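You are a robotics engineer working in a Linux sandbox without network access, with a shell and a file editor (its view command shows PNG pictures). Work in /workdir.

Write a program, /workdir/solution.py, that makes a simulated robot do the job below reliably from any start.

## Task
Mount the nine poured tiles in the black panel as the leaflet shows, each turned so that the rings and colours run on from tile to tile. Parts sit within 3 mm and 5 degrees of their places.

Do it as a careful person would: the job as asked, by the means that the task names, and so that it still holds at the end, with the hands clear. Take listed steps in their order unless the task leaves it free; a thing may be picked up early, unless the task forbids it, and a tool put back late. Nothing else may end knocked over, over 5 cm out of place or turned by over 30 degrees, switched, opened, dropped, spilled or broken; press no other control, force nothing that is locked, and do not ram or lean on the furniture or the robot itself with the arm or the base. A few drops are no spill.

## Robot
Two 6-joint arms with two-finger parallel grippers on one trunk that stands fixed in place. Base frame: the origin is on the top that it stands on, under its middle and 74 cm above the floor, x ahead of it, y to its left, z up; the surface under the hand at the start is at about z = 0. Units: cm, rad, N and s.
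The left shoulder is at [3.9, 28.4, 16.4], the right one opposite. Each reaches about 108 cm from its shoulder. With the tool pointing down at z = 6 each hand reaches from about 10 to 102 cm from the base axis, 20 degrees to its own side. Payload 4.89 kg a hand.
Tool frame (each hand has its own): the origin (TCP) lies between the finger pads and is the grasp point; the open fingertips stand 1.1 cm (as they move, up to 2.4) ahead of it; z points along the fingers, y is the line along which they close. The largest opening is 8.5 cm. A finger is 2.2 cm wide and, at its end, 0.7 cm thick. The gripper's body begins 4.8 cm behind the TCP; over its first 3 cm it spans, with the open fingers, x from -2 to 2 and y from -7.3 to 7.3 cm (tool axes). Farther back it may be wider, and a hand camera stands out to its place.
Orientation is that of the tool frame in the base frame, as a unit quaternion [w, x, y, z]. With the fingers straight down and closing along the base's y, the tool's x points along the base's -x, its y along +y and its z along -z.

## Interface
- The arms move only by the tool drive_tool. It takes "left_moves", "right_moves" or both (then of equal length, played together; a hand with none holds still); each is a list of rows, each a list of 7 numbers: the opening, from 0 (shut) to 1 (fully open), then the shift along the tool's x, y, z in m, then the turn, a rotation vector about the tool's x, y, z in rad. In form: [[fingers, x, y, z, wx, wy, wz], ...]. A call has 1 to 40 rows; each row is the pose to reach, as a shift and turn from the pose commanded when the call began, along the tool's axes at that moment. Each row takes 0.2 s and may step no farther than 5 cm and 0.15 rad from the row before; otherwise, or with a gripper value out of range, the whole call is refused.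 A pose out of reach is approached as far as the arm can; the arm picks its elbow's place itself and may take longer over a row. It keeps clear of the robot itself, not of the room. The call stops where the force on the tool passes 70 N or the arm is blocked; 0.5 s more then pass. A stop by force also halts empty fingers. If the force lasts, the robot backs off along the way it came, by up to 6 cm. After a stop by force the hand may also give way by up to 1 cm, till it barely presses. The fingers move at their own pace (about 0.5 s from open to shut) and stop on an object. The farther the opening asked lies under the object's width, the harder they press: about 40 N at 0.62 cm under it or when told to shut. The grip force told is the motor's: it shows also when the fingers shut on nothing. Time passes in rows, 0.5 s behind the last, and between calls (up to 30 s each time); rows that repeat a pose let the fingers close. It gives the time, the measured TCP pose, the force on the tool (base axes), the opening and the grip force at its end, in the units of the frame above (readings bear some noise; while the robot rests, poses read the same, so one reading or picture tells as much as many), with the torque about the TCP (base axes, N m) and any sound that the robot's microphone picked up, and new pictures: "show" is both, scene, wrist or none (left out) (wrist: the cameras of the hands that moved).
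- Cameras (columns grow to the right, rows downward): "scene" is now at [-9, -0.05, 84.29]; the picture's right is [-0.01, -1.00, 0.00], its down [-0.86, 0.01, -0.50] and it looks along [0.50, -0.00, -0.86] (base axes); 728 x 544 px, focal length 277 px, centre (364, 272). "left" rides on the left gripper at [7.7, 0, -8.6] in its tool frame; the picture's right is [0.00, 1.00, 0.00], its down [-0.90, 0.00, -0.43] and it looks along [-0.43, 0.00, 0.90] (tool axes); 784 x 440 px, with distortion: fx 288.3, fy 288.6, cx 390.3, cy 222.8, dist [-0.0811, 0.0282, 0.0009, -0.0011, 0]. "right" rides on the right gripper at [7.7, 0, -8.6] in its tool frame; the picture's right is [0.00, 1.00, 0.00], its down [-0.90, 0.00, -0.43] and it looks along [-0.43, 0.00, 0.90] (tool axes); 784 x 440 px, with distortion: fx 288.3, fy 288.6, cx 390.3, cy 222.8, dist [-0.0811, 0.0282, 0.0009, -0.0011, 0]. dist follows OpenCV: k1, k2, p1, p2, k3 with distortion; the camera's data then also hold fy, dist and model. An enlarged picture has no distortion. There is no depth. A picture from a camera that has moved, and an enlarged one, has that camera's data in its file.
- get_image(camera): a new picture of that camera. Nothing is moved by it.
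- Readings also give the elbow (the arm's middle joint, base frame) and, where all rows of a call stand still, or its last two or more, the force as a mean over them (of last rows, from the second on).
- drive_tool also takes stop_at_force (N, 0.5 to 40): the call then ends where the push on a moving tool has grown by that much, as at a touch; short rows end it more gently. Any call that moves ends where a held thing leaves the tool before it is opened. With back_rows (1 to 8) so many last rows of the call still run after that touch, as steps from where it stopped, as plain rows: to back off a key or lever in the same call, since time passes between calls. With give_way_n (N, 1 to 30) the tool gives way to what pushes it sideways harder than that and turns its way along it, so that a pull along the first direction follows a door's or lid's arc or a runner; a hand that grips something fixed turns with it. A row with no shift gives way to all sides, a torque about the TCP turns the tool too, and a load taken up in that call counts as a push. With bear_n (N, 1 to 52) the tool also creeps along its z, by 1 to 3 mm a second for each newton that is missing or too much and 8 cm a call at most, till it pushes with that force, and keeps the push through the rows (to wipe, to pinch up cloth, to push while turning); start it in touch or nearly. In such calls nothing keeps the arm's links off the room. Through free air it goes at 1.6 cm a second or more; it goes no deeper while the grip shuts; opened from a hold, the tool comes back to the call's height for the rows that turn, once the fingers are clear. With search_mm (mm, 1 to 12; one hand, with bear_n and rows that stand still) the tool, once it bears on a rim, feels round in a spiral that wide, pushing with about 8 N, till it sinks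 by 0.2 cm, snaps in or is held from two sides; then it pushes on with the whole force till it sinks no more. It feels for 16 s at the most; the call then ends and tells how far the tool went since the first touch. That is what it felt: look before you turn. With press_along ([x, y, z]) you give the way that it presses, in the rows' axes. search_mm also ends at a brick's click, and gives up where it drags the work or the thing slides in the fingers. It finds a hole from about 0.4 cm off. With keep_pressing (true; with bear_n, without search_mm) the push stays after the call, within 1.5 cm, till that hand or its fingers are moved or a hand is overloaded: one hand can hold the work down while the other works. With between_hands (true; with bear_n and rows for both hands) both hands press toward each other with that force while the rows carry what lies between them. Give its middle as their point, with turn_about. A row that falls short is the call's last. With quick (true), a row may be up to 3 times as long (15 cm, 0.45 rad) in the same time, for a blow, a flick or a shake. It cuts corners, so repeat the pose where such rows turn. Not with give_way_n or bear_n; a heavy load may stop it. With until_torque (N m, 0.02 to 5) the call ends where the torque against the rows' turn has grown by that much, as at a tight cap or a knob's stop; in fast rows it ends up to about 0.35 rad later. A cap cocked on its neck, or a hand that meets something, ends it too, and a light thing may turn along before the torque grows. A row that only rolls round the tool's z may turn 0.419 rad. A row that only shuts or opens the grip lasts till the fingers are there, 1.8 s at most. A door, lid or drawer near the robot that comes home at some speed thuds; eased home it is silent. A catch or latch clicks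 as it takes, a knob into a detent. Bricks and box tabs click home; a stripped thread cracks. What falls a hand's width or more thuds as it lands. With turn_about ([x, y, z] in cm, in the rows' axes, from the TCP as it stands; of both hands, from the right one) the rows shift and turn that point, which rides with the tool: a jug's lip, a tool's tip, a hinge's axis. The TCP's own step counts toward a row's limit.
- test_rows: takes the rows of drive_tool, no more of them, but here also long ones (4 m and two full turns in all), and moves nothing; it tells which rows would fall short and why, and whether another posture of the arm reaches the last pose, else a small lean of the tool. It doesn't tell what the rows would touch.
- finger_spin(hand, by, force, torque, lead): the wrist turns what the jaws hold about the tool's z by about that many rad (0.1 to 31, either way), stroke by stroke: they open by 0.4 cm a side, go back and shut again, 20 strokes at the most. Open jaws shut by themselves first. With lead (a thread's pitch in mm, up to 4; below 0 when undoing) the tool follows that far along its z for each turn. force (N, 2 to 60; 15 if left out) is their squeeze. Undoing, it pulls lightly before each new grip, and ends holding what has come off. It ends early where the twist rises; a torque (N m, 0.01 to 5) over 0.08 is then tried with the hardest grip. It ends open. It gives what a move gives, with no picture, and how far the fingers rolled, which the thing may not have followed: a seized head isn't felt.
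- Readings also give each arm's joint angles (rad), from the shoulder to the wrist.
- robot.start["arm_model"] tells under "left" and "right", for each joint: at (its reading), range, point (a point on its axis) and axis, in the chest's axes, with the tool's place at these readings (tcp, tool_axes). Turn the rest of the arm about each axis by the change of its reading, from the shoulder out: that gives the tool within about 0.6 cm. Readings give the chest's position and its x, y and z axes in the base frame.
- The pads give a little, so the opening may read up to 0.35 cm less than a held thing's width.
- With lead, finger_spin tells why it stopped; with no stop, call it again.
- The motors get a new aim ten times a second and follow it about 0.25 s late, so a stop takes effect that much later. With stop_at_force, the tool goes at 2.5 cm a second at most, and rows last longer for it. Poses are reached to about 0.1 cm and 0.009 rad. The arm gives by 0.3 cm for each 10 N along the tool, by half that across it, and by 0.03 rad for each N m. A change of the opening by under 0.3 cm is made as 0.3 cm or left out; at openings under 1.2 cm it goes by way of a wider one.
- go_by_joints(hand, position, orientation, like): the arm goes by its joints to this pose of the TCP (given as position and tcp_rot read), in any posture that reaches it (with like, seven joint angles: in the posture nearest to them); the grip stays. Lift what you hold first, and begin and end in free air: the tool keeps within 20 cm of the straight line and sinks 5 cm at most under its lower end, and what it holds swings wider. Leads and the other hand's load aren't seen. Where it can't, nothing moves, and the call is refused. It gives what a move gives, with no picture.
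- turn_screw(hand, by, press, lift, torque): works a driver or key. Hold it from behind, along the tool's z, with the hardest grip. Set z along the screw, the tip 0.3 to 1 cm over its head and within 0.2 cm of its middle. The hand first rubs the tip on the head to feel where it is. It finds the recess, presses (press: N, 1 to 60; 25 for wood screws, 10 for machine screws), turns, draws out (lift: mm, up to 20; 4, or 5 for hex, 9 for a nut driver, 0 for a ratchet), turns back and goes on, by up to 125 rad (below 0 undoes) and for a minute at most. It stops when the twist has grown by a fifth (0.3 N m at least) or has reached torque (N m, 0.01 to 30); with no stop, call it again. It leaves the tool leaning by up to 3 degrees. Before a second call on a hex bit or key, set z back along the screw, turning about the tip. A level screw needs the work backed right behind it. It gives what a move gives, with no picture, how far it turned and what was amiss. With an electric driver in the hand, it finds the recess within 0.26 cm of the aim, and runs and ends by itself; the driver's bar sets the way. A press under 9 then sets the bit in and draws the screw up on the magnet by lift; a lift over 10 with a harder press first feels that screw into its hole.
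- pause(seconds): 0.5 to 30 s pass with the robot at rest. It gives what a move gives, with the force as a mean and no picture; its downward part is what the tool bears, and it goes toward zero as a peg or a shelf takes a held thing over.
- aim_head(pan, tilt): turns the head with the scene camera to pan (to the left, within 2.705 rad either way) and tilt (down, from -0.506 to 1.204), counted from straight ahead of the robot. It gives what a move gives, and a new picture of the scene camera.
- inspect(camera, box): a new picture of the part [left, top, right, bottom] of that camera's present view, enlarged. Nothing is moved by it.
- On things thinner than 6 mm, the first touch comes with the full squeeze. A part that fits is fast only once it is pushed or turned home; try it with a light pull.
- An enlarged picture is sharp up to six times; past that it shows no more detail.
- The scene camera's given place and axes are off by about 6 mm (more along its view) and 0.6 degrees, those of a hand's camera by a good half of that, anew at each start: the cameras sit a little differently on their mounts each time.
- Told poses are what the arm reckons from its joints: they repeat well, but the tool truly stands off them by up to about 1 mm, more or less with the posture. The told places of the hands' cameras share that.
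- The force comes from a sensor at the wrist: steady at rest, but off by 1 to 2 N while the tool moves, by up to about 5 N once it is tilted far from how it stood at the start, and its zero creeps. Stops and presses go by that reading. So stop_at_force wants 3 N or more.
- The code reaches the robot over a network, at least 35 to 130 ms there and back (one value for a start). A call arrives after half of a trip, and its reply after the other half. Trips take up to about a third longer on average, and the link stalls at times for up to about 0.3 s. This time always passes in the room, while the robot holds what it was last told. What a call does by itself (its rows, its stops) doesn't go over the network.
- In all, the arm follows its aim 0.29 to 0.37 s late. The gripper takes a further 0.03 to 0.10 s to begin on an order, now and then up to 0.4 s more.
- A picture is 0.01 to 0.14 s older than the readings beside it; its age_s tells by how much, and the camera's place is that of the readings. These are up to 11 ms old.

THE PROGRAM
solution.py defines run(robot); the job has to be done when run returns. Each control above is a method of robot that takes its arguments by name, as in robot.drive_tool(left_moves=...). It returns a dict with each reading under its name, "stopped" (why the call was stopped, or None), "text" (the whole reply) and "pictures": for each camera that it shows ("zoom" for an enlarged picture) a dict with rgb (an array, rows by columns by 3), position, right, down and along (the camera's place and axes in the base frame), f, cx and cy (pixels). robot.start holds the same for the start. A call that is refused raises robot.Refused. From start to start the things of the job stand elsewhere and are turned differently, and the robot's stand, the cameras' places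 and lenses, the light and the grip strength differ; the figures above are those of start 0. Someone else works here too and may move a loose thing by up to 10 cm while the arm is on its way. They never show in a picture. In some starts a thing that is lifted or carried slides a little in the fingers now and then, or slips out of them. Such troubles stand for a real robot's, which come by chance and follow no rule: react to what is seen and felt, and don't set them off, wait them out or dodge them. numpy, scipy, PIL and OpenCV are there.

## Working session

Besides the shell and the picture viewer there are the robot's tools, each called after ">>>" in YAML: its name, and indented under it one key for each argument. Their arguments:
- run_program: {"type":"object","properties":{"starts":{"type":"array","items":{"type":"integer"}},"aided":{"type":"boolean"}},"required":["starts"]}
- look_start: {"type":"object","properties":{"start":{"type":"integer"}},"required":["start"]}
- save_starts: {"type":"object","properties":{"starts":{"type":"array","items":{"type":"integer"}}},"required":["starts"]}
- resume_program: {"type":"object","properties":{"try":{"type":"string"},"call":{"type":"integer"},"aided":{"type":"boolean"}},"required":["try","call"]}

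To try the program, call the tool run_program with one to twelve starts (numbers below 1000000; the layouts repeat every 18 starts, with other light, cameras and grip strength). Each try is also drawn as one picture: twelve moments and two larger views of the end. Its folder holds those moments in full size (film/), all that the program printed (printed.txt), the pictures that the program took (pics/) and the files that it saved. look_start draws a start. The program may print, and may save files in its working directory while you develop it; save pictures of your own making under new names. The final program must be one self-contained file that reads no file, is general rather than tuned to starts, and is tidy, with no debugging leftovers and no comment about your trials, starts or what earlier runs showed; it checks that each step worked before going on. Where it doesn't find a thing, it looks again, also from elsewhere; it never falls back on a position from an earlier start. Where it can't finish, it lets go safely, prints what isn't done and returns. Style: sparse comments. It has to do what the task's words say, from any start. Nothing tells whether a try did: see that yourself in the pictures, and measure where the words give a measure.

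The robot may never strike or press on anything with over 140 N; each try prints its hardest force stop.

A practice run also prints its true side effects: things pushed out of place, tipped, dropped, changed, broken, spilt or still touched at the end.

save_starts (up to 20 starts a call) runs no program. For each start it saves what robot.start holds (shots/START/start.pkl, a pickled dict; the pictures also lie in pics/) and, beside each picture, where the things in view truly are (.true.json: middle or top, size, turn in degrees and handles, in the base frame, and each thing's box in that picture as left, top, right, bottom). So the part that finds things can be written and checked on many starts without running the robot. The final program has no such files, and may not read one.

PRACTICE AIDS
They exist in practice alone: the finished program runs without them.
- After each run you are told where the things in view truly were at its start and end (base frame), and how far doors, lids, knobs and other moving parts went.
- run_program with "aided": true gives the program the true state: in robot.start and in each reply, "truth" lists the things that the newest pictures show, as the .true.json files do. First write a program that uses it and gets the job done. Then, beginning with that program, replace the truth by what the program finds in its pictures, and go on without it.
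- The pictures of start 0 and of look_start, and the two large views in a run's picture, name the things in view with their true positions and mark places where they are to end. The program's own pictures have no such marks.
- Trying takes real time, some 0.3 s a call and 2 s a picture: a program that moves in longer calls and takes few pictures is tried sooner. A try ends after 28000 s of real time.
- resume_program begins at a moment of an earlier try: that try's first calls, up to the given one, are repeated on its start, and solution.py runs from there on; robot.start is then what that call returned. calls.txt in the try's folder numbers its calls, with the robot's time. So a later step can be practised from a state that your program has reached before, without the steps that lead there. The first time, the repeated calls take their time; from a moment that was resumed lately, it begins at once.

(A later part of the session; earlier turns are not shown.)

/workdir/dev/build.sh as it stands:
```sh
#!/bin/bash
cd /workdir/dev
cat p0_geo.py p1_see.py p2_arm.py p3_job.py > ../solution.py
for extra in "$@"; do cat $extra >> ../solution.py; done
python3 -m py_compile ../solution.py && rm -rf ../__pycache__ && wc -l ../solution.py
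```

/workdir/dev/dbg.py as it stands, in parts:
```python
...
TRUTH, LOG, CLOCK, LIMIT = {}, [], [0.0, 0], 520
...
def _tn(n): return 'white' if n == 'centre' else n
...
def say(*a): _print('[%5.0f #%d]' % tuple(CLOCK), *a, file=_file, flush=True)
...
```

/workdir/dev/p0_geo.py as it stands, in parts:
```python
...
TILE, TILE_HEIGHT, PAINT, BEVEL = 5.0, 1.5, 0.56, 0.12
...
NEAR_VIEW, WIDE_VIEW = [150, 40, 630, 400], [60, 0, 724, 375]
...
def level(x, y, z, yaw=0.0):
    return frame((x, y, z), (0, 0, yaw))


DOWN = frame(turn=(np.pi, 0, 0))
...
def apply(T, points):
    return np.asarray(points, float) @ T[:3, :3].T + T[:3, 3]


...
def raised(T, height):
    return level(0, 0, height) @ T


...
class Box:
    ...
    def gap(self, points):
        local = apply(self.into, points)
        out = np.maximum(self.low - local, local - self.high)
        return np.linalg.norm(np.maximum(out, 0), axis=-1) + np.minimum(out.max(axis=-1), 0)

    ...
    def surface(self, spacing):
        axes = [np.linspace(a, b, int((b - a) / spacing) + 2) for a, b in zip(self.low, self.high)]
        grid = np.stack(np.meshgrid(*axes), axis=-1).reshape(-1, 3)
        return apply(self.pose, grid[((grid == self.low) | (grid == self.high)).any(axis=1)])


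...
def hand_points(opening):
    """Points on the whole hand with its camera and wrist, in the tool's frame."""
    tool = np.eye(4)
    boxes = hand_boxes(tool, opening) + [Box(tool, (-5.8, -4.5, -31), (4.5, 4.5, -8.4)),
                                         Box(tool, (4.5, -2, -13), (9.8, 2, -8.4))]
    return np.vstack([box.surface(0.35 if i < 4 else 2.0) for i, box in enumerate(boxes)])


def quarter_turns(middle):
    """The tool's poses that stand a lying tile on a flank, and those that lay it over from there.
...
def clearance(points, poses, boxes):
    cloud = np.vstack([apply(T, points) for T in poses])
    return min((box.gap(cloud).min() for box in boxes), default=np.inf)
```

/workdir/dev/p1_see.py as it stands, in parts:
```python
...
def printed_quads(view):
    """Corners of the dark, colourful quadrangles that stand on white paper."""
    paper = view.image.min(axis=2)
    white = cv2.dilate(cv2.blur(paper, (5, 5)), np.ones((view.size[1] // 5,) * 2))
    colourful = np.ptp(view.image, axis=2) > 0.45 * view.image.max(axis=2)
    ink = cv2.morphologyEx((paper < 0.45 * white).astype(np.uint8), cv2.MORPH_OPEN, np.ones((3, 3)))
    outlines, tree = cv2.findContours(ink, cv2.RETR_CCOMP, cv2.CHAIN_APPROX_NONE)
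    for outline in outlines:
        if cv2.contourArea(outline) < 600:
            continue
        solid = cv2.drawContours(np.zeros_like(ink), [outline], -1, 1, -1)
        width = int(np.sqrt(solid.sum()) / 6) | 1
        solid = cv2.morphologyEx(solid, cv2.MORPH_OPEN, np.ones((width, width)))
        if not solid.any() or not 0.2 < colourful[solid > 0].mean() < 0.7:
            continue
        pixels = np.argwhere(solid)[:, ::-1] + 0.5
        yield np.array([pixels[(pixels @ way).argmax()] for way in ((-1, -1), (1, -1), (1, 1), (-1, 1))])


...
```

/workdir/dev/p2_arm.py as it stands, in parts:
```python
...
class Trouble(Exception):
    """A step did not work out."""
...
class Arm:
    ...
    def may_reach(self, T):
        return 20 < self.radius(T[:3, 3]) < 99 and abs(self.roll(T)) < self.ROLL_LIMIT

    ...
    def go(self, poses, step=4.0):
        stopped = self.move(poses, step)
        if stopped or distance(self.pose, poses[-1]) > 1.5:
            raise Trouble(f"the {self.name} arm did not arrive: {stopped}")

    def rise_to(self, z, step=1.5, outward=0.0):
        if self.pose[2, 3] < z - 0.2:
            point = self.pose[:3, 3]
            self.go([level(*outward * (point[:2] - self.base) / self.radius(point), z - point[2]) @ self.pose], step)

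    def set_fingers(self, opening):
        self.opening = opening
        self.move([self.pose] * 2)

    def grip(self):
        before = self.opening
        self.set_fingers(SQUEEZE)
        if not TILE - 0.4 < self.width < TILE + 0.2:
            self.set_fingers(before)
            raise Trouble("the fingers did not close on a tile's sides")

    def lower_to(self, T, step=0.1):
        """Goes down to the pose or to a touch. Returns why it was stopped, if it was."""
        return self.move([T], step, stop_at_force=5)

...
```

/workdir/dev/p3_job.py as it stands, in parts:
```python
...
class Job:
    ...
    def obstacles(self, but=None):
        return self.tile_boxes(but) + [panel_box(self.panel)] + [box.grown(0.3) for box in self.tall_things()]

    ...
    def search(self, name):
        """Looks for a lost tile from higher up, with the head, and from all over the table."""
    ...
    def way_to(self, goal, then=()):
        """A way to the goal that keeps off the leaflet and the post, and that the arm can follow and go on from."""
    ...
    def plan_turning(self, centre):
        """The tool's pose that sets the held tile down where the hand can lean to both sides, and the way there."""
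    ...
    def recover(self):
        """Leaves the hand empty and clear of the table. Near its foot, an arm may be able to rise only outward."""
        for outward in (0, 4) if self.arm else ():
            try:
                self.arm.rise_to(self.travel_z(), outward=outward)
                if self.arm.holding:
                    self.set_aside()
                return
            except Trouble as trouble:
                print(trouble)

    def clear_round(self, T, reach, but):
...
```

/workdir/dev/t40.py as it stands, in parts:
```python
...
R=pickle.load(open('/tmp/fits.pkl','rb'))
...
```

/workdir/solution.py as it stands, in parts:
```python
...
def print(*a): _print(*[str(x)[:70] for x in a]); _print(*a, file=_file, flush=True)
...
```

>>> run_program:
  starts: [200,201,206,207,208]
  aided: true

```text
start 200: the program ran to its end; ended at 735 s after 434 calls; force stops 0; side effects: none; picture: runs/033_start200/film.png
truly, at the start (base frame, cm): mounting panel middle [27.1, 4.0, 1.5], turned -90.0 degrees; blue poured tile middle [15.0, 27.3, 1.4], turned 143.0 degrees; purple poured tile middle [36.7, -25.0, 1.4], turned -155.0 degrees; pink poured tile middle [24.0, 28.6, 1.4], turned -66.0 degrees; teal poured tile middle [41.8, -12.6, 1.4], turned 159.0 degrees; white poured tile middle [5.7, -13.1, 0.8], turned -164.0 degrees; red poured tile middle [42.4, 22.8, 1.4], turned 179.0 degrees; green poured tile middle [21.7, -24.7, 1.4], turned 2.0 degrees; yellow poured tile middle [28.6, 21.0, 1.4], turned 93.0 degrees; orange poured tile middle [42.7, 2.3, 1.4], turned 30.0 degrees; leaflet middle [57.8, 4.0, 13.3], turned -90.0 degrees; tile work board middle [30.3, 4.0, 0.3], turned -90.0 degrees
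truly, at the end (base frame, cm): mounting panel middle [27.1, 4.0, 1.5], turned -90.0 degrees; blue poured tile middle [33.5, 10.3, 2.6], turned -90.0 degrees; purple poured tile middle [33.4, 4.0, 2.6], turned -90.0 degrees; pink poured tile middle [33.5, -2.4, 2.6], turned -90.0 degrees; teal poured tile middle [27.1, 10.4, 2.6], turned -90.0 degrees; white poured tile middle [27.1, 4.0, 2.6], turned -90.0 degrees; red poured tile middle [27.1, -2.4, 2.6], turned -91.0 degrees; green poured tile middle [20.7, 10.5, 2.6], turned -90.0 degrees; yellow poured tile middle [20.7, 4.0, 2.6], turned -90.0 degrees; orange poured tile middle [20.6, -2.5, 2.6], turned -90.0 degrees; teal mailer front wall middle [-5.3, -82.0, 0.2], turned to 0.0 degrees (shut 90.0, open 0.0); teal mailer left front ear middle [-5.2, -71.0, 0.2], turned to -0.0 degrees (shut 90.0, open 0.0)
truly, parts that move: teal mailer lid turns from 90 (shut) to 0 (open) degrees: -0 at the start, -0 to -0 on the way, -0 at the end; teal mailer left lid wing turns from 90 (shut) to 0 (open) degrees: 0 at the start, 0 to 0 on the way, 0 at the end; teal mailer front wall turns from 90 (shut) to 0 (open) degrees: 0 at the start, 0 to 0 on the way, 0 at the end; teal mailer left front ear turns from 90 (shut) to 0 (open) degrees: -0 at the start, -0 to -0 on the way, -0 at the end; teal mailer left inner wall turns from 90 (shut) to 0 (open) degrees: 0 at the start, 0 to 0 on the way, 0 at the end; teal mailer tuck flap turns from 90 (shut) to 0 (open) degrees: -0 at the start, -0 to -0 on the way, -0 at the end; teal mailer right lid wing turns from 90 (shut) to 0 (open) degrees: 0 at the start, 0 to 0 on the way, 0 at the end; teal mailer back wall turns from 90 (shut) to 0 (open) degrees: -0 at the start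, -0 to -0 on the way, -0 at the end
provoked drop
provoked drop
provoked drop
provoked drop
provoked drop
provoked drop
provoked drop
provoked drop
provoked drop
All nine tiles are mounted.

start 201: the program ran to its end; ended at 762 s after 447 calls; force stops 0; side effects: none; picture: runs/033_start201/film.png
truly, at the start (base frame, cm): mounting panel middle [32.1, -1.0, 1.5], turned -90.0 degrees; blue poured tile middle [16.3, 12.9, 1.1], turned -93.0 degrees; purple poured tile middle [49.0, -8.6, 1.4], turned -8.0 degrees; pink poured tile middle [35.5, 31.3, 1.4], turned -161.0 degrees; teal poured tile middle [47.3, 2.5, 1.4], turned -165.0 degrees; white poured tile middle [24.3, -22.5, 1.4], turned -84.0 degrees; red poured tile middle [42.0, 20.3, 1.4], turned 14.0 degrees; green poured tile middle [27.9, -31.8, 1.4], turned -11.0 degrees; yellow poured tile middle [31.7, 20.5, 1.4], turned 168.0 degrees; orange poured tile middle [37.7, -23.1, 1.4], turned -115.0 degrees; leaflet middle [62.8, -1.0, 13.3], turned -90.0 degrees; tile work board middle [35.3, -1.0, 0.3], turned -90.0 degrees
truly, at the end (base frame, cm): mounting panel middle [32.1, -1.0, 1.5], turned -90.0 degrees; blue poured tile middle [38.5, 5.4, 2.6], turned -90.0 degrees; purple poured tile middle [38.5, -1.0, 2.6], turned -91.0 degrees; pink poured tile middle [38.5, -7.4, 2.6], turned -90.0 degrees; teal poured tile middle [32.0, 5.3, 2.6], turned -90.0 degrees; white poured tile middle [32.1, -0.9, 2.6], turned -90.0 degrees; red poured tile middle [32.0, -7.4, 2.6], turned -90.0 degrees; green poured tile middle [25.7, 5.4, 2.6], turned -90.0 degrees; yellow poured tile middle [25.6, -0.9, 2.6], turned -90.0 degrees; orange poured tile middle [25.6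, -7.4, 2.6], turned -90.0 degrees
truly, parts that move: teal mailer tuck flap turns from 90 (shut) to 0 (open) degrees: -0 at the start, -0 to -0 on the way, -0 at the end; teal mailer left lid wing turns from 90 (shut) to 0 (open) degrees: 0 at the start, 0 to 0 on the way, 0 at the end; teal mailer lid turns from 90 (shut) to 0 (open) degrees: -0 at the start, -0 to -0 on the way, -0 at the end; teal mailer left inner wall turns from 90 (shut) to 0 (open) degrees: 0 at the start, 0 to 0 on the way, 0 at the end; teal mailer left wall top turns from 90 (shut) to 0 (open) degrees: 0 at the start, 0 to 0 on the way, 0 at the end
provoked drop
provoked drop
provoked drop
provoked drop
provoked drop
provoked drop
provoked drop
provoked drop
provoked drop
All nine tiles are mounted.

start 206: the program ran to its end; ended at 746 s after 461 calls; force stops 0; side effects: none; picture: runs/033_start206/film.png
truly, at the start (base frame, cm): mounting panel middle [32.1, 14.0, 1.5], turned -90.0 degrees; purple poured tile middle [29.1, -19.6, 1.4], turned 8.0 degrees; pink poured tile middle [30.0, 38.3, 1.4], turned -80.0 degrees; teal poured tile middle [47.7, 1.5, 1.4], turned 67.0 degrees; white poured tile middle [12.7, 27.2, 0.8], turned -6.0 degrees; red poured tile middle [46.5, 31.5, 1.4], turned 137.0 degrees; green poured tile middle [15.9, 4.8, 1.1], turned -48.0 degrees; yellow poured tile middle [33.6, 31.0, 1.4], turned 93.0 degrees; orange poured tile middle [33.6, -3.0, 1.4], turned -88.0 degrees; leaflet middle [62.8, 14.0, 13.3], turned -90.0 degrees; tile work board middle [35.3, 14.0, 0.3], turned -90.0 degrees
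truly, at the end (base frame, cm): mounting panel middle [32.1, 14.0, 1.5], turned -90.0 degrees; blue poured tile middle [38.5, 20.4, 2.6], turned -90.0 degrees; purple poured tile middle [38.5, 14.1, 2.6], turned -90.0 degrees; pink poured tile middle [38.5, 7.6, 2.6], turned -90.0 degrees; teal poured tile middle [32.1, 20.4, 2.6], turned -90.0 degrees; white poured tile middle [32.1, 14.1, 2.6], turned -90.0 degrees; red poured tile middle [32.1, 7.6, 2.6], turned -90.0 degrees; green poured tile middle [25.6, 20.4, 2.6], turned -90.0 degrees; yellow poured tile middle [25.7, 14.1, 2.6], turned -90.0 degrees; orange poured tile middle [25.7, 7.6, 2.6], turned -90.0 degrees
truly, parts that move: teal mailer lid turns from 90 (shut) to 0 (open) degrees: -0 at the start, -0 to -0 on the way, -0 at the end; teal mailer tuck flap turns from 90 (shut) to 0 (open) degrees: -0 at the start, -0 to -0 on the way, -0 at the end; teal mailer right back ear turns from 90 (shut) to 0 (open) degrees: 0 at the start, 0 to 0 on the way, 0 at the end; teal mailer back wall turns from 90 (shut) to 0 (open) degrees: -0 at the start, -0 to -0 on the way, -0 at the end; teal mailer left lid wing turns from 90 (shut) to 0 (open) degrees: 0 at the start, 0 to 0 on the way, 0 at the end; teal mailer right outer wall turns from 90 (shut) to 0 (open) degrees: -0 at the start, -0 to -0 on the way, -0 at the end
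provoked drop
provoked drop
provoked drop
provoked drop
provoked drop
provoked drop
provoked drop
provoked drop
provoked drop
All nine tiles are mounted.

start 207: the program ran to its end; ended at 853 s after 470 calls; force stops 0; side effects: none; picture: runs/033_start207/film.png
truly, at the start (base frame, cm): mounting panel middle [31.8, 4.7, 1.5], turned -90.0 degrees; blue poured tile middle [20.7, 31.2, 1.4], turned -14.0 degrees; purple poured tile middle [40.5, -22.3, 1.4], turned 63.0 degrees; pink poured tile middle [39.9, 30.4, 1.4], turned -34.0 degrees; teal poured tile middle [45.9, -13.9, 1.4], turned -71.0 degrees; white poured tile middle [16.3, 9.6, 1.1], turned 59.0 degrees; red poured tile middle [31.0, 19.5, 1.4], turned -96.0 degrees; green poured tile middle [27.7, -23.7, 1.4], turned 44.0 degrees; yellow poured tile middle [46.7, 12.8, 1.4], turned -96.0 degrees; orange poured tile middle [28.3, -11.0, 1.4], turned -132.0 degrees; leaflet middle [62.8, 4.0, 13.3], turned -90.0 degrees; tile work board middle [35.1, 4.7, 0.3], turned -90.0 degrees
truly, at the end (base frame, cm): mounting panel middle [31.8, 4.7, 1.5], turned -90.0 degrees; blue poured tile middle [38.3, 11.1, 2.6], turned -90.0 degrees; purple poured tile middle [38.3, 4.7, 2.6], turned -90.0 degrees; pink poured tile middle [38.2, -1.7, 2.6], turned -90.0 degrees; teal poured tile middle [31.9, 11.1, 2.6], turned -90.0 degrees; white poured tile middle [31.9, 4.7, 2.6], turned -90.0 degrees; red poured tile middle [31.9, -1.7, 2.6], turned -91.0 degrees; green poured tile middle [25.6, 11.1, 2.6], turned -90.0 degrees; yellow poured tile middle [25.5, 4.7, 2.6], turned -90.0 degrees; orange poured tile middle [25.5, -1.7, 2.6], turned -90.0 degrees
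truly, parts that move: teal mailer left inner wall turns from 90 (shut) to 0 (open) degrees: 0 at the start, 0 to 0 on the way, 0 at the end; teal mailer tuck flap turns from 90 (shut) to 0 (open) degrees: -0 at the start, -0 to -0 on the way, -0 at the end; teal mailer lid turns from 90 (shut) to 0 (open) degrees: -0 at the start, -0 to -0 on the way, -0 at the end; teal mailer back wall turns from 90 (shut) to 0 (open) degrees: -0 at the start, -0 to -0 on the way, -0 at the end; teal mailer right back ear turns from 90 (shut) to 0 (open) degrees: 0 at the start, 0 to 0 on the way, 0 at the end
provoked drop
provoked drop
provoked drop
provoked drop
provoked drop
provoked drop
provoked drop
provoked drop
provoked drop
All nine tiles are mounted.

start 208: the program ran to its end; ended at 753 s after 416 calls; force stops 0; side effects: none; picture: runs/033_start208/film.png
truly, at the start (base frame, cm): mounting panel middle [27.1, 9.0, 1.5], turned -90.0 degrees; blue poured tile middle [17.5, 27.9, 1.4], turned 169.0 degrees; purple poured tile middle [23.9, -22.5, 1.4], turned 5.0 degrees; pink poured tile middle [33.2, 35.6, 1.4], turned 151.0 degrees; teal poured tile middle [40.3, -8.0, 1.4], turned 57.0 degrees; white poured tile middle [11.9, -0.4, 1.1], turned -9.0 degrees; red poured tile middle [41.7, 11.4, 1.4], turned 2.0 degrees; green poured tile middle [14.8, -10.5, 1.4], turned -88.0 degrees; yellow poured tile middle [37.2, 25.9, 1.4], turned 10.0 degrees; orange poured tile middle [30.5, -7.3, 1.4], turned -76.0 degrees; leaflet middle [57.8, 9.0, 13.3], turned -90.0 degrees; tile work board middle [30.3, 9.0, 0.3], turned -90.0 degrees
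truly, at the end (base frame, cm): mounting panel middle [27.1, 9.0, 1.5], turned -90.0 degrees; blue poured tile middle [33.5, 15.4, 2.6], turned -90.0 degrees; purple poured tile middle [33.5, 9.0, 2.6], turned -90.0 degrees; pink poured tile middle [33.6, 2.7, 2.6], turned -90.0 degrees; teal poured tile middle [27.2, 15.4, 2.6], turned -90.0 degrees; white poured tile middle [27.0, 9.0, 2.6], turned -90.0 degrees; red poured tile middle [27.1, 2.6, 2.6], turned -90.0 degrees; green poured tile middle [20.7, 15.5, 2.6], turned -90.0 degrees; yellow poured tile middle [20.7, 9.0, 2.6], turned -90.0 degrees; orange poured tile middle [20.7, 2.6, 2.6], turned -90.0 degrees; teal mailer front wall middle [-5.3, -77.0, 0.2], turned to 0.0 degrees (shut 90.0, open 0.0); teal mailer right front ear middle [-5.2, -88.0, 0.2], turned to -0.0 degrees (shut 90.0, open 0.0)
truly, parts that move: teal mailer lid turns from 90 (shut) to 0 (open) degrees: -0 at the start, -0 to -0 on the way, -0 at the end; teal mailer right lid wing turns from 90 (shut) to 0 (open) degrees: 0 at the start, 0 to 0 on the way, 0 at the end; teal mailer front wall turns from 90 (shut) to 0 (open) degrees: 0 at the start, 0 to 0 on the way, 0 at the end; teal mailer tuck flap turns from 90 (shut) to 0 (open) degrees: -0 at the start, -0 to -0 on the way, -0 at the end; teal mailer right back ear turns from 90 (shut) to 0 (open) degrees: 0 at the start, 0 to 0 on the way, 0 at the end; teal mailer back wall turns from 90 (shut) to 0 (open) degrees: -0 at the start, -0 to -0 on the way, -0 at the end; teal mailer left inner wall turns from 90 (shut) to 0 (open) degrees: 0 at the start, 0 to 0 on the way, 0 at the end; teal mailer left wall top turns from 90 (shut) to 0 (open) degrees: 0 at the start,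 0 to 0 on the way, 0 at the end
provoked drop
provoked drop
provoked drop
provoked drop
provoked drop
provoked drop
provoked drop
provoked drop
provoked drop
All nine tiles are mounted.
```

```bash
cd /workdir/runs; for d in 033*; do echo == $d; grep -E "DROPPED.*tilt (8|9|1[0-9])[0-9]|TURNED|overturned|SHORT|STOP|^[a-z]" $d/debug.txt | grep -v provoked | cut -c1-150; done
```

```text
== 033_start200
[  427 #257] DROPPED green [-0.28 10.79] [43.6, 5.1, 1.4] [0.6, 2.1] tilt 180
[  471 #278]   overturned [43.58  5.21  2.11] 0 face score 1.00 [('green', [43.6, 5.1, 1.4], 180)]
[  480 #281]   overturned [43.6   5.19  2.1 ] 0 face score 1.00 [('green', [43.6, 5.1, 1.4], 180)]
[  537 #303] TURNED green
== 033_start201
[  354 #220] DROPPED orange [  7.58 -12.15] [12.7, -9.1, 0.8] [0.0, 1.5] tilt 180
[  403 #241]   overturned [12.81 -9.18  1.5 ] 0 face score 1.00 [('orange', [12.7, -9.1, 0.8], 180)]
[  411 #244]   overturned [12.82 -9.18  1.51] 0 face score 0.88 [('orange', [12.7, -9.1, 0.8], 180)]
[  467 #267] TURNED orange
[  614 #373] DROPPED blue [-9.57  1.19] [35.9, 15.4, 1.4] [0.6, 2.1] tilt 180
[  658 #394]   overturned [36.03 15.34  2.12] 0 face score 1.00 [('blue', [35.9, 15.4, 1.4], 180)]
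[  667 #397]   overturned [36.05 15.34  2.12] 0 face score 0.95 [('blue', [35.9, 15.4, 1.4], 180)]
[  720 #419] TURNED blue
== 033_start206
[  464 #276] DROPPED green [ 4.87 10.24] [47.8, 9.9, 1.4] [0.6, 2.1] tilt 180
[  506 #296]   overturned [47.9   9.99  2.11] 0 face score 1.00 [('green', [47.8, 9.9, 1.4], 180)]
[  515 #299]   overturned [47.83  9.98  2.11] 0 face score 1.00 [('green', [47.8, 9.9, 1.4], 180)]
[  568 #321] TURNED green
== 033_start207
[  147 #75] DROPPED yellow [ 10.67 -11.77] [14.1, -3.8, 0.8] [0.0, 1.5] tilt 180
[  205 #96]   overturned [13.94 -3.85  1.49] 0 face score 1.00 [('yellow', [14.1, -3.8, 0.8], 180)]
[  219 #99]   overturned [13.95 -3.83  1.51] 0 face score 0.97 [('yellow', [14.1, -3.8, 0.8], 180)]
[  276 #121] TURNED yellow
[  334 #158] DROPPED purple [11.15 -9.43] [22.1, -11.4, 1.4] [0.6, 2.1] tilt 180
[  383 #178]   overturned [ 21.96 -11.38   2.12] 0 face score 1.00 [('purple', [22.1, -11.4, 1.4], 180)]
[  392 #181]   overturned [ 21.94 -11.39   2.12] 0 face score 1.00 [('purple', [22.1, -11.4, 1.4], 180)]
[  451 #203] TURNED purple
== 033_start208
```

```bash
cd /workdir/dev; cat > stand.py <<'EOF'

# ======== provoked standing tiles (development only)
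LIMIT = 1100
_DONE, _place = set(), Job.place
def _stand_place(self, name):
    if name not in _DONE and name in ('yellow', 'teal', 'green', 'blue'):
        _DONE.add(name)
        rng = np.random.default_rng(int(abs(self.robot.start['left_position'][0]) * 100) + len(_DONE))
        arm = self.arm
        centre = max((self.held @ level(0, 0, -TILE_HEIGHT / 2, k * np.pi / 2) @ DOWN for k in range(4)), key=np.trace)
        down, way = self.plan_turning(centre)
        arm.go(way + [raised(down, 1.0)], step=3.0); arm.lower_to(raised(down, -1.0))
        middle = arm.pose @ centre; arm.set_fingers(6.4)
        take, *swing, leave = quarter_turns(middle)[0]
        arm.go([take]); arm.grip(); arm.go(swing, step=1.0); arm.lower_to(raised(leave, -0.5)); arm.set_fingers(6.4)
        top = raised(middle, 4.25 + 1.0)
        arm.go([top]); arm.grip(); arm.go([raised(top, 6)])
        for _ in range(60):
            p = np.array([rng.uniform(-12, 12), rng.choice([-1, 1]) * rng.uniform(12.5, 15), 0])
            yaw = rng.uniform(-.6, .6) + np.pi / 2 * -np.sign(p[1]) + (np.pi if rng.random() < .25 else 0)
            if rng.random() < .5: p, yaw = apply(level(0, 0, 0, np.pi / 2), p), yaw + np.pi / 2
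            U = self.panel @ level(*p, yaw); U[2, 3] = 5.6
            pts = Box(U, (-.75, -2.5, -5), (.75, 2.5, 0)).surface(.5)
            goal = raised(U @ DOWN, 7)
            if min(b.gap(pts).min() for b in self.obstacles()) < .3 or not arm.may_reach(goal) or clearance(hand_points(6.4), [raised(goal, -6)], self.obstacles()) < .5: continue
            way = self.way_to(goal, [raised(goal, -6)])
            if way is not None: break
        arm.go(way, step=3.0); arm.go([raised(goal, -5)]); arm.lower_to(raised(goal, -7.5)); arm.set_fingers(6.4); arm.rise_to(10.5)
        self.robot.inspect(camera=arm.name, box=WIDE_VIEW); t = TRUTH[_tn(name)]
        say('DROPPED', name, p[:2], t['centre'], t['foot_top_z'], 'tilt', t['tilt'])
        raise Trouble('provoked stand')
    _place(self, name)
Job.place = _stand_place
EOF
./build.sh dbg.py stand.py
```

```text
1449 ../solution.py
```

>>> run_program:
  starts: [3,204,16]
  aided: true

```text
start 3: the program ran to its end; ended at 938 s after 499 calls; force stops 0; side effects: none; picture: runs/034_start3/film.png
truly, at the start (base frame, cm): mounting panel middle [32.1, -1.0, 1.5], turned -90.0 degrees; blue poured tile middle [16.3, 12.9, 1.1], turned -93.0 degrees; purple poured tile middle [49.0, -8.6, 1.4], turned -8.0 degrees; pink poured tile middle [35.5, 31.3, 1.4], turned -161.0 degrees; teal poured tile middle [47.3, 2.5, 1.4], turned -165.0 degrees; white poured tile middle [24.3, -22.5, 1.4], turned -84.0 degrees; red poured tile middle [42.0, 20.3, 1.4], turned 14.0 degrees; green poured tile middle [27.9, -31.8, 1.4], turned -11.0 degrees; yellow poured tile middle [31.7, 20.5, 1.4], turned 168.0 degrees; orange poured tile middle [37.7, -23.1, 1.4], turned -115.0 degrees; leaflet middle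 [62.8, -1.0, 13.3], turned -90.0 degrees; tile work board middle [35.3, -1.0, 0.3], turned -90.0 degrees
truly, at the end (base frame, cm): mounting panel middle [32.1, -1.0, 1.5], turned -90.0 degrees; blue poured tile middle [38.4, 5.3, 2.6], turned -90.0 degrees; purple poured tile middle [38.5, -1.0, 2.6], turned -90.0 degrees; pink poured tile middle [38.5, -7.4, 2.6], turned -90.0 degrees; teal poured tile middle [32.1, 5.4, 2.6], turned -91.0 degrees; white poured tile middle [32.1, -1.0, 2.6], turned -90.0 degrees; red poured tile middle [32.1, -7.3, 2.6], turned -90.0 degrees; green poured tile middle [25.7, 5.3, 2.6], turned -90.0 degrees; yellow poured tile middle [25.6, -1.0, 2.6], turned -90.0 degrees; orange poured tile middle [25.6, -7.5, 2.6], turned -90.0 degrees
truly, parts that move: teal mailer tuck flap turns from 90 (shut) to 0 (open) degrees: -0 at the start, -0 to -0 on the way, -0 at the end; teal mailer left lid wing turns from 90 (shut) to 0 (open) degrees: 0 at the start, 0 to 0 on the way, 0 at the end; teal mailer lid turns from 90 (shut) to 0 (open) degrees: -0 at the start, -0 to -0 on the way, -0 at the end; teal mailer left inner wall turns from 90 (shut) to 0 (open) degrees: 0 at the start, 0 to 0 on the way, 0 at the end; teal mailer left wall top turns from 90 (shut) to 0 (open) degrees: 0 at the start, 0 to 0 on the way, 0 at the end
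provoked stand
provoked stand
the left arm did not arrive: stopped in row 7 (left hand): the held th
provoked stand
the left arm did not arrive: stopped in row 23 (left hand): the held t
provoked stand
All nine tiles are mounted.

start 204: the program ran to its end; ended at 1104 s after 550 calls; force stops 0; side effects: none; picture: runs/034_start204/film.png
truly, at the start (base frame, cm): mounting panel middle [30.2, -3.4, 1.5], turned -88.0 degrees; blue poured tile middle [23.2, 24.1, 1.4], turned 96.0 degrees; purple poured tile middle [42.6, -30.6, 1.4], turned 85.0 degrees; pink poured tile middle [33.3, 30.9, 1.4], turned -175.0 degrees; teal poured tile middle [45.7, -5.2, 1.4], turned -122.0 degrees; white poured tile middle [9.2, -12.7, 0.8], turned -55.0 degrees; red poured tile middle [44.6, 18.4, 1.4], turned -127.0 degrees; green poured tile middle [27.0, -37.9, 1.4], turned -24.0 degrees; yellow poured tile middle [31.1, 13.7, 1.4], turned 95.0 degrees; orange poured tile middle [32.3, -20.3, 1.4], turned -86.0 degrees; leaflet middle [62.8, -1.0, 13.3], turned -90.0 degrees; tile work board middle [33.4, -3.2, 0.3], turned -88.0 degrees
truly, at the end (base frame, cm): mounting panel middle [30.2, -3.4, 1.5], turned -88.0 degrees; blue poured tile middle [36.3, 3.2, 2.6], turned -88.0 degrees; purple poured tile middle [36.6, -3.1, 2.6], turned -88.0 degrees; pink poured tile middle [36.8, -9.5, 2.6], turned -88.0 degrees; teal poured tile middle [30.0, 3.1, 2.6], turned -88.0 degrees; white poured tile middle [30.2, -3.3, 2.6], turned -88.0 degrees; red poured tile middle [30.4, -9.7, 2.6], turned -88.0 degrees; green poured tile middle [23.6, 2.8, 2.6], turned -88.0 degrees; yellow poured tile middle [23.8, -3.6, 2.6], turned -88.0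 degrees; orange poured tile middle [24.0, -10.0, 2.6], turned -88.0 degrees
truly, parts that move: teal mailer tuck flap turns from 90 (shut) to 0 (open) degrees: -0 at the start, -0 to -0 on the way, -0 at the end; teal mailer lid turns from 90 (shut) to 0 (open) degrees: -0 at the start, -0 to -0 on the way, -0 at the end; teal mailer left lid wing turns from 90 (shut) to 0 (open) degrees: 0 at the start, 0 to 0 on the way, 0 at the end; teal mailer right lid wing turns from 90 (shut) to 0 (open) degrees: 0 at the start, 0 to 0 on the way, 0 at the end; teal mailer back wall turns from 90 (shut) to 0 (open) degrees: -0 at the start, -0 to -0 on the way, -0 at the end; teal mailer right back ear turns from 90 (shut) to 0 (open) degrees: 0 at the start, 0 to 0 on the way, 0 at the end; teal mailer left inner wall turns from 90 (shut) to 0 (open) degrees: 0 at the start, 0 to 0 on the way, 0 at the end; teal mailer left wall top turns from 90 (shut) to 0 (open) degrees: 0 at the start, 0 to 0 on the way, 0 at the end
provoked stand
provoked stand
provoked stand
provoked stand
All nine tiles are mounted.

start 16: the program ran to its end; ended at 973 s after 514 calls; force stops 0; side effects: none; picture: runs/034_start16/film.png
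truly, at the start (base frame, cm): mounting panel middle [32.0, 9.0, 1.5], turned -90.0 degrees; blue poured tile middle [23.8, 33.8, 1.4], turned 91.0 degrees; purple poured tile middle [28.4, -22.2, 1.4], turned 71.0 degrees; pink poured tile middle [40.7, 40.4, 1.4], turned -154.0 degrees; teal poured tile middle [35.7, -6.3, 1.4], turned 69.0 degrees; white poured tile middle [10.7, 2.9, 0.8], turned 63.0 degrees; red poured tile middle [47.0, 28.4, 1.4], turned 31.0 degrees; green poured tile middle [20.2, -21.0, 1.4], turned 47.0 degrees; yellow poured tile middle [39.2, 23.6, 1.4], turned 95.0 degrees; orange poured tile middle [48.1, 12.5, 1.4], turned 173.0 degrees; leaflet middle [62.8, 9.0, 13.3], turned -90.0 degrees; tile work board middle [35.3, 9.0, 0.3], turned -90.0 degrees
truly, at the end (base frame, cm): mounting panel middle [32.1, 9.0, 1.5], turned -90.0 degrees; blue poured tile middle [38.4, 15.4, 2.6], turned -90.0 degrees; purple poured tile middle [38.4, 8.9, 2.6], turned -90.0 degrees; pink poured tile middle [38.4, 2.6, 2.6], turned -90.0 degrees; teal poured tile middle [32.1, 15.5, 2.6], turned -90.0 degrees; white poured tile middle [32.0, 9.0, 2.6], turned -90.0 degrees; red poured tile middle [32.1, 2.6, 2.6], turned -90.0 degrees; green poured tile middle [25.6, 15.4, 2.6], turned -90.0 degrees; yellow poured tile middle [25.7, 9.0, 2.6], turned -90.0 degrees; orange poured tile middle [25.6, 2.6, 2.6], turned -90.0 degrees
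truly, parts that move: teal mailer lid turns from 90 (shut) to 0 (open) degrees: -0 at the start, -0 to -0 on the way, -0 at the end; teal mailer back wall turns from 90 (shut) to 0 (open) degrees: -0 at the start, -0 to -0 on the way, -0 at the end; teal mailer left inner wall turns from 90 (shut) to 0 (open) degrees: 0 at the start, 0 to 0 on the way, 0 at the end; teal mailer left wall top turns from 90 (shut) to 0 (open) degrees: 0 at the start, 0 to 0 on the way, 0 at the end; teal mailer left lid wing turns from 90 (shut) to 0 (open) degrees: 0 at the start, 0 to 0 on the way, 0 at the end; teal mailer tuck flap turns from 90 (shut) to 0 (open) degrees: -0 at the start, -0 to -0 on the way, -0 at the end; teal mailer right back ear turns from 90 (shut) to 0 (open) degrees: 0 at the start, 0 to 0 on the way, 0 at the end
provoked stand
provoked stand
provoked stand
provoked stand
All nine tiles are mounted.
```

```bash
cd /workdir/runs; for d in 034*; do echo == $d; grep -E "DROPPED|TURNED|overturned|SHORT|STOP|^[a-z]" $d/debug.txt | grep -v provoked | cut -c1-130; done
```

```text
== 034_start16
[  160 #78] DROPPED yellow [  9.92 -13.71] [15.7, -0.8, 0.8] [0.0, 1.5] tilt 0
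[  309 #170] DROPPED teal [-13.06  11.52] [43.6, 22.1, 3.1] [0.6, 5.6] tilt 89
[  353 #190]   overturned [43.57 22.17  5.43] 0 flank score 1.00 [('teal', [43.6, 22.1, 3.1], 89)]
[  363 #193]   overturned [43.5  22.13  5.47] 0 flank score 0.88 [('teal', [43.6, 22.1, 3.1], 89)]
[  410 #212] TURNED teal
[  531 #283] DROPPED green [-13.56  -8.66] [23.5, 22.6, 3.1] [0.6, 5.6] tilt 89
[  594 #315]   overturned [23.54 22.71  5.42] 0 flank score 0.87 [('green', [23.5, 22.6, 3.1], 89)]
[  607 #319]   overturned [23.44 22.62  5.43] 1 flank score 0.79 [('green', [23.5, 22.6, 3.1], 89)]
[  653 #338] TURNED green
[  823 #438] DROPPED blue [-14.99  -7.17] [25.0, 23.9, 3.1] [0.6, 5.6] tilt 89
[  873 #460]   overturned [24.99 23.89  5.33] 1 flank score 0.97 [('blue', [25.0, 23.9, 3.1], 89)]
[  883 #463]   overturned [25.   23.91  5.41] 1 flank score 1.00 [('blue', [25.0, 23.9, 3.1], 89)]
[  928 #485] TURNED blue
== 034_start204
[  151 #75] DROPPED yellow [14.72 -6.33] [24.4, -18.4, 3.1] [0.6, 5.6] tilt 89
[  202 #96]   overturned [ 24.46 -18.61   5.58] 0 flank score 0.95 [('yellow', [24.4, -18.4, 3.1], 89)]
[  214 #99]   overturned [ 24.47 -18.5    5.47] 1 flank score 0.95 [('yellow', [24.4, -18.4, 3.1], 89)]
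[  258 #117] TURNED yellow
[  471 #233] DROPPED teal [12.83 -4.32] [26.4, -16.4, 3.1] [0.6, 5.6] tilt 89
[  518 #254]   overturned [ 26.46 -16.67   5.41] 0 flank score 0.95 [('teal', [26.4, -16.4, 3.1], 89)]
[  531 #258]   overturned [ 26.41 -16.51   5.45] 1 flank score 0.91 [('teal', [26.4, -16.4, 3.1], 89)]
[  573 #276] TURNED teal
[  690 #355] DROPPED green [-13.75  -8.79] [21.0, 9.8, 3.1] [0.6, 5.6] tilt 89
[  741 #376]   overturned [21.07  9.7   5.36] 1 flank score 0.86 [('green', [21.0, 9.8, 3.1], 89)]
[  752 #379]   overturned [21.01  9.71  5.51] 1 flank score 0.93 [('green', [21.0, 9.8, 3.1], 89)]
[  801 #398] TURNED green
[  949 #475] DROPPED blue [13.94  8.06] [38.8, -17.1, 3.1] [0.6, 5.6] tilt 89
[  996 #496]   overturned [ 38.83 -17.23   5.3 ] 1 flank score 1.00 [('blue', [38.8, -17.1, 3.1], 89)]
[ 1006 #499]   overturned [ 38.78 -17.21   5.42] 1 flank score 1.00 [('blue', [38.8, -17.1, 3.1], 89)]
[ 1051 #521] TURNED blue
== 034_start3
[  146 #76] DROPPED yellow [-14.04  -7.48] [24.7, 13.0, 3.1] [0.6, 5.6] tilt 89
[  193 #97]   overturned [24.89 12.81  5.65] 0 flank score 0.72 [('yellow', [24.7, 13.0, 3.1], 89)]
[  204 #100]   overturned [24.74 12.87  5.45] 1 flank score 1.00 [('yellow', [24.7, 13.0, 3.1], 89)]
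[  243 #118] TURNED yellow
[  398 #212] DROPPED teal [ -8.83 -12.63] [19.5, 7.8, 3.1] [0.6, 5.6] tilt 89
[  446 #234]   overturned [19.59  7.78  5.46] 0 flank score 0.79 [('teal', [19.5, 7.8, 3.1], 89)]
[  453 #237]   overturned [19.57  7.78  5.51] 1 flank score 0.97 [('teal', [19.5, 7.8, 3.1], 89)]
[  494 #254] TURNED teal
[  539 #286] STOP/SOUND drive_tool stopped in row 7 (left hand): the held thing left the tool; the commanded pose is now the measu
the left arm did not arrive: stopped in row 7 (left hand): the held thing left the tool; the commanded pose is now the measured on
[  620 #337] DROPPED green [-14.81   0.85] [33.0, 13.6, 3.1] [0.6, 5.6] tilt 89
[  670 #359]   overturned [33.06 13.49  5.33] 0 flank score 0.84 [('green', [33.0, 13.6, 3.1], 89)]
[  681 #362]   overturned [33.05 13.5   5.46] 1 flank score 0.97 [('green', [33.0, 13.6, 3.1], 89)]
[  703 #370] STOP/SOUND drive_tool stopped in row 23 (left hand): the held thing left the tool; the commanded pose is now the meas
the left arm did not arrive: stopped in row 23 (left hand): the held thing left the tool; the commanded pose is now the measured o
[  706 #373]   overturned [32.25 16.78  5.35] 1 flank score 0.95 [('green', [32.1, 16.9, 3.1], 89)]
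[  715 #376]   overturned [32.26 16.85  4.03] 0 flank score 0.91 [('green', [32.1, 16.9, 3.1], 89)]
[  728 #380]   overturned [32.16 16.66  5.48] 0 flank score 0.89 [('green', [32.1, 16.9, 3.1], 89)]
[  774 #398] TURNED green
[  884 #468] DROPPED blue [ -8.44 -14.98] [14.8, 6.2, 0.8] [0.0, 1.5] tilt 0
```

```bash
cd /workdir/dev; ./build.sh; cd ..; awk 'length>120{print FILENAME": "FNR": "length}' solution.py; python3 -m pyflakes solution.py 2>&1 | head; python3 - <<'EOF'
import ast,re,collections
src=open('/workdir/solution.py').read(); t=ast.parse(src)
names=set()
for n in ast.walk(t):
    if isinstance(n,(ast.FunctionDef,ast.ClassDef)): names.add(n.name)
    if isinstance(n,ast.Name) and isinstance(n.ctx,ast.Store): names.add(n.id)
    if isinstance(n,ast.Attribute) and isinstance(n.ctx,ast.Store): names.add(n.attr)
c=collections.Counter(re.findall(r'\w+',src))
print([n for n in names if c[n]<2])
for f in ast.walk(t):
    if isinstance(f,ast.FunctionDef):
        st={n.id for n in ast.walk(f) if isinstance(n,ast.Name) and isinstance(n.ctx,ast.Store)}|{a.arg for a in f.args.args}
        ld={n.id for n in ast.walk(f) if isinstance(n,ast.Name) and isinstance(n.ctx,ast.Load)}
        if st-ld-{'_','self'}: print(f.name,st-ld-{'_','self'})
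EOF
grep -n "#" solution.py | grep -v -- "-----" | cut -c1-140; grep -n "truth\|open(\|pickle\|print(" solution.py
```

```text
1338 ../solution.py
python3.13: No module named pyflakes
['tree', 'run']
plan_edges {'pixel', 'eye'}
printed_quads {'tree'}
16:# A level tile's top: on the table, on the board, in a pocket, on the ribs, on a mounted tile.
20:# The leaflet's view from above: its middle on the sheet, and its side.
26:# How far a fit may shift and turn a tile that lies level, and one that may lean.
28:# The tint of a tile's bare wood against the board, as logarithms.
31:# Row and column in the view from above, in the order of the leaflet's steps.
38:# Shift along the tile and lean of the tool, in the order in which they are tried.
63:# A tile that is not face up. Seen from its top: its own frame and the span of bare wood along x.
64:# Then its height, where its top may be, and how far that may be off in height and lean.
151:# The post of the robot's head: its foot, the bar on that, and the column.
958:        # A rib between mounted tiles can pass for the rim, so their colours have a say.
1288:                print(trouble)
1317:                print(trouble)
1336:        print(trouble)
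1338:    print("Not mounted: " + ", ".join(missing) if missing else "All nine tiles are mounted.")
```

```bash
cd /workdir/dev; sed -i 's/outlines, tree = cv2.findContours/outlines, _ = cv2.findContours/' p1_see.py; python3 - <<'EOF'
s=open('p3_job.py').read()
a='''    except Trouble as trouble:
        print(trouble)
    missing ='''
assert s.count(a)==1
s=s.replace(a,'''    except (Trouble, robot.Refused) as trouble:
        print(trouble)
        job.recover()
    missing =''')
open('p3_job.py','w').write(s)
EOF
./build.sh; cp ../solution.py final_v2.py
cat > chk.py <<'EOF'
import sys,re,numpy as np
CELL={"white":(0,0),"yellow":(-1,0),"purple":(1,0),"red":(0,-1),"teal":(0,1),"orange":(-1,-1),"green":(-1,1),"pink":(1,-1),"blue":(1,1)}
for line in sys.stdin:
    p=re.search(r'mounting panel middle \[([^\]]*)\], turned (\S+)',line)
    if not p: continue
    c=np.array(p[1].split(','),float); a=np.radians(float(p[2])+90); R=np.array([[np.cos(a),-np.sin(a)],[np.sin(a),np.cos(a)]]); E=[]
    for n,xyz,yaw in re.findall(r'(\w+) poured tile middle \[([^\]]*)\], turned (\S+)',line):
        q=np.array(xyz.split(','),float); E.append((np.linalg.norm(q[:2]-c[:2]-R@np.array(CELL[n])*6.4),abs(q[2]-2.6),abs(float(yaw)-float(p[2]))))
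    print(len(E),np.max(E,0).round(2))
EOF
```

```text
1339 ../solution.py
```

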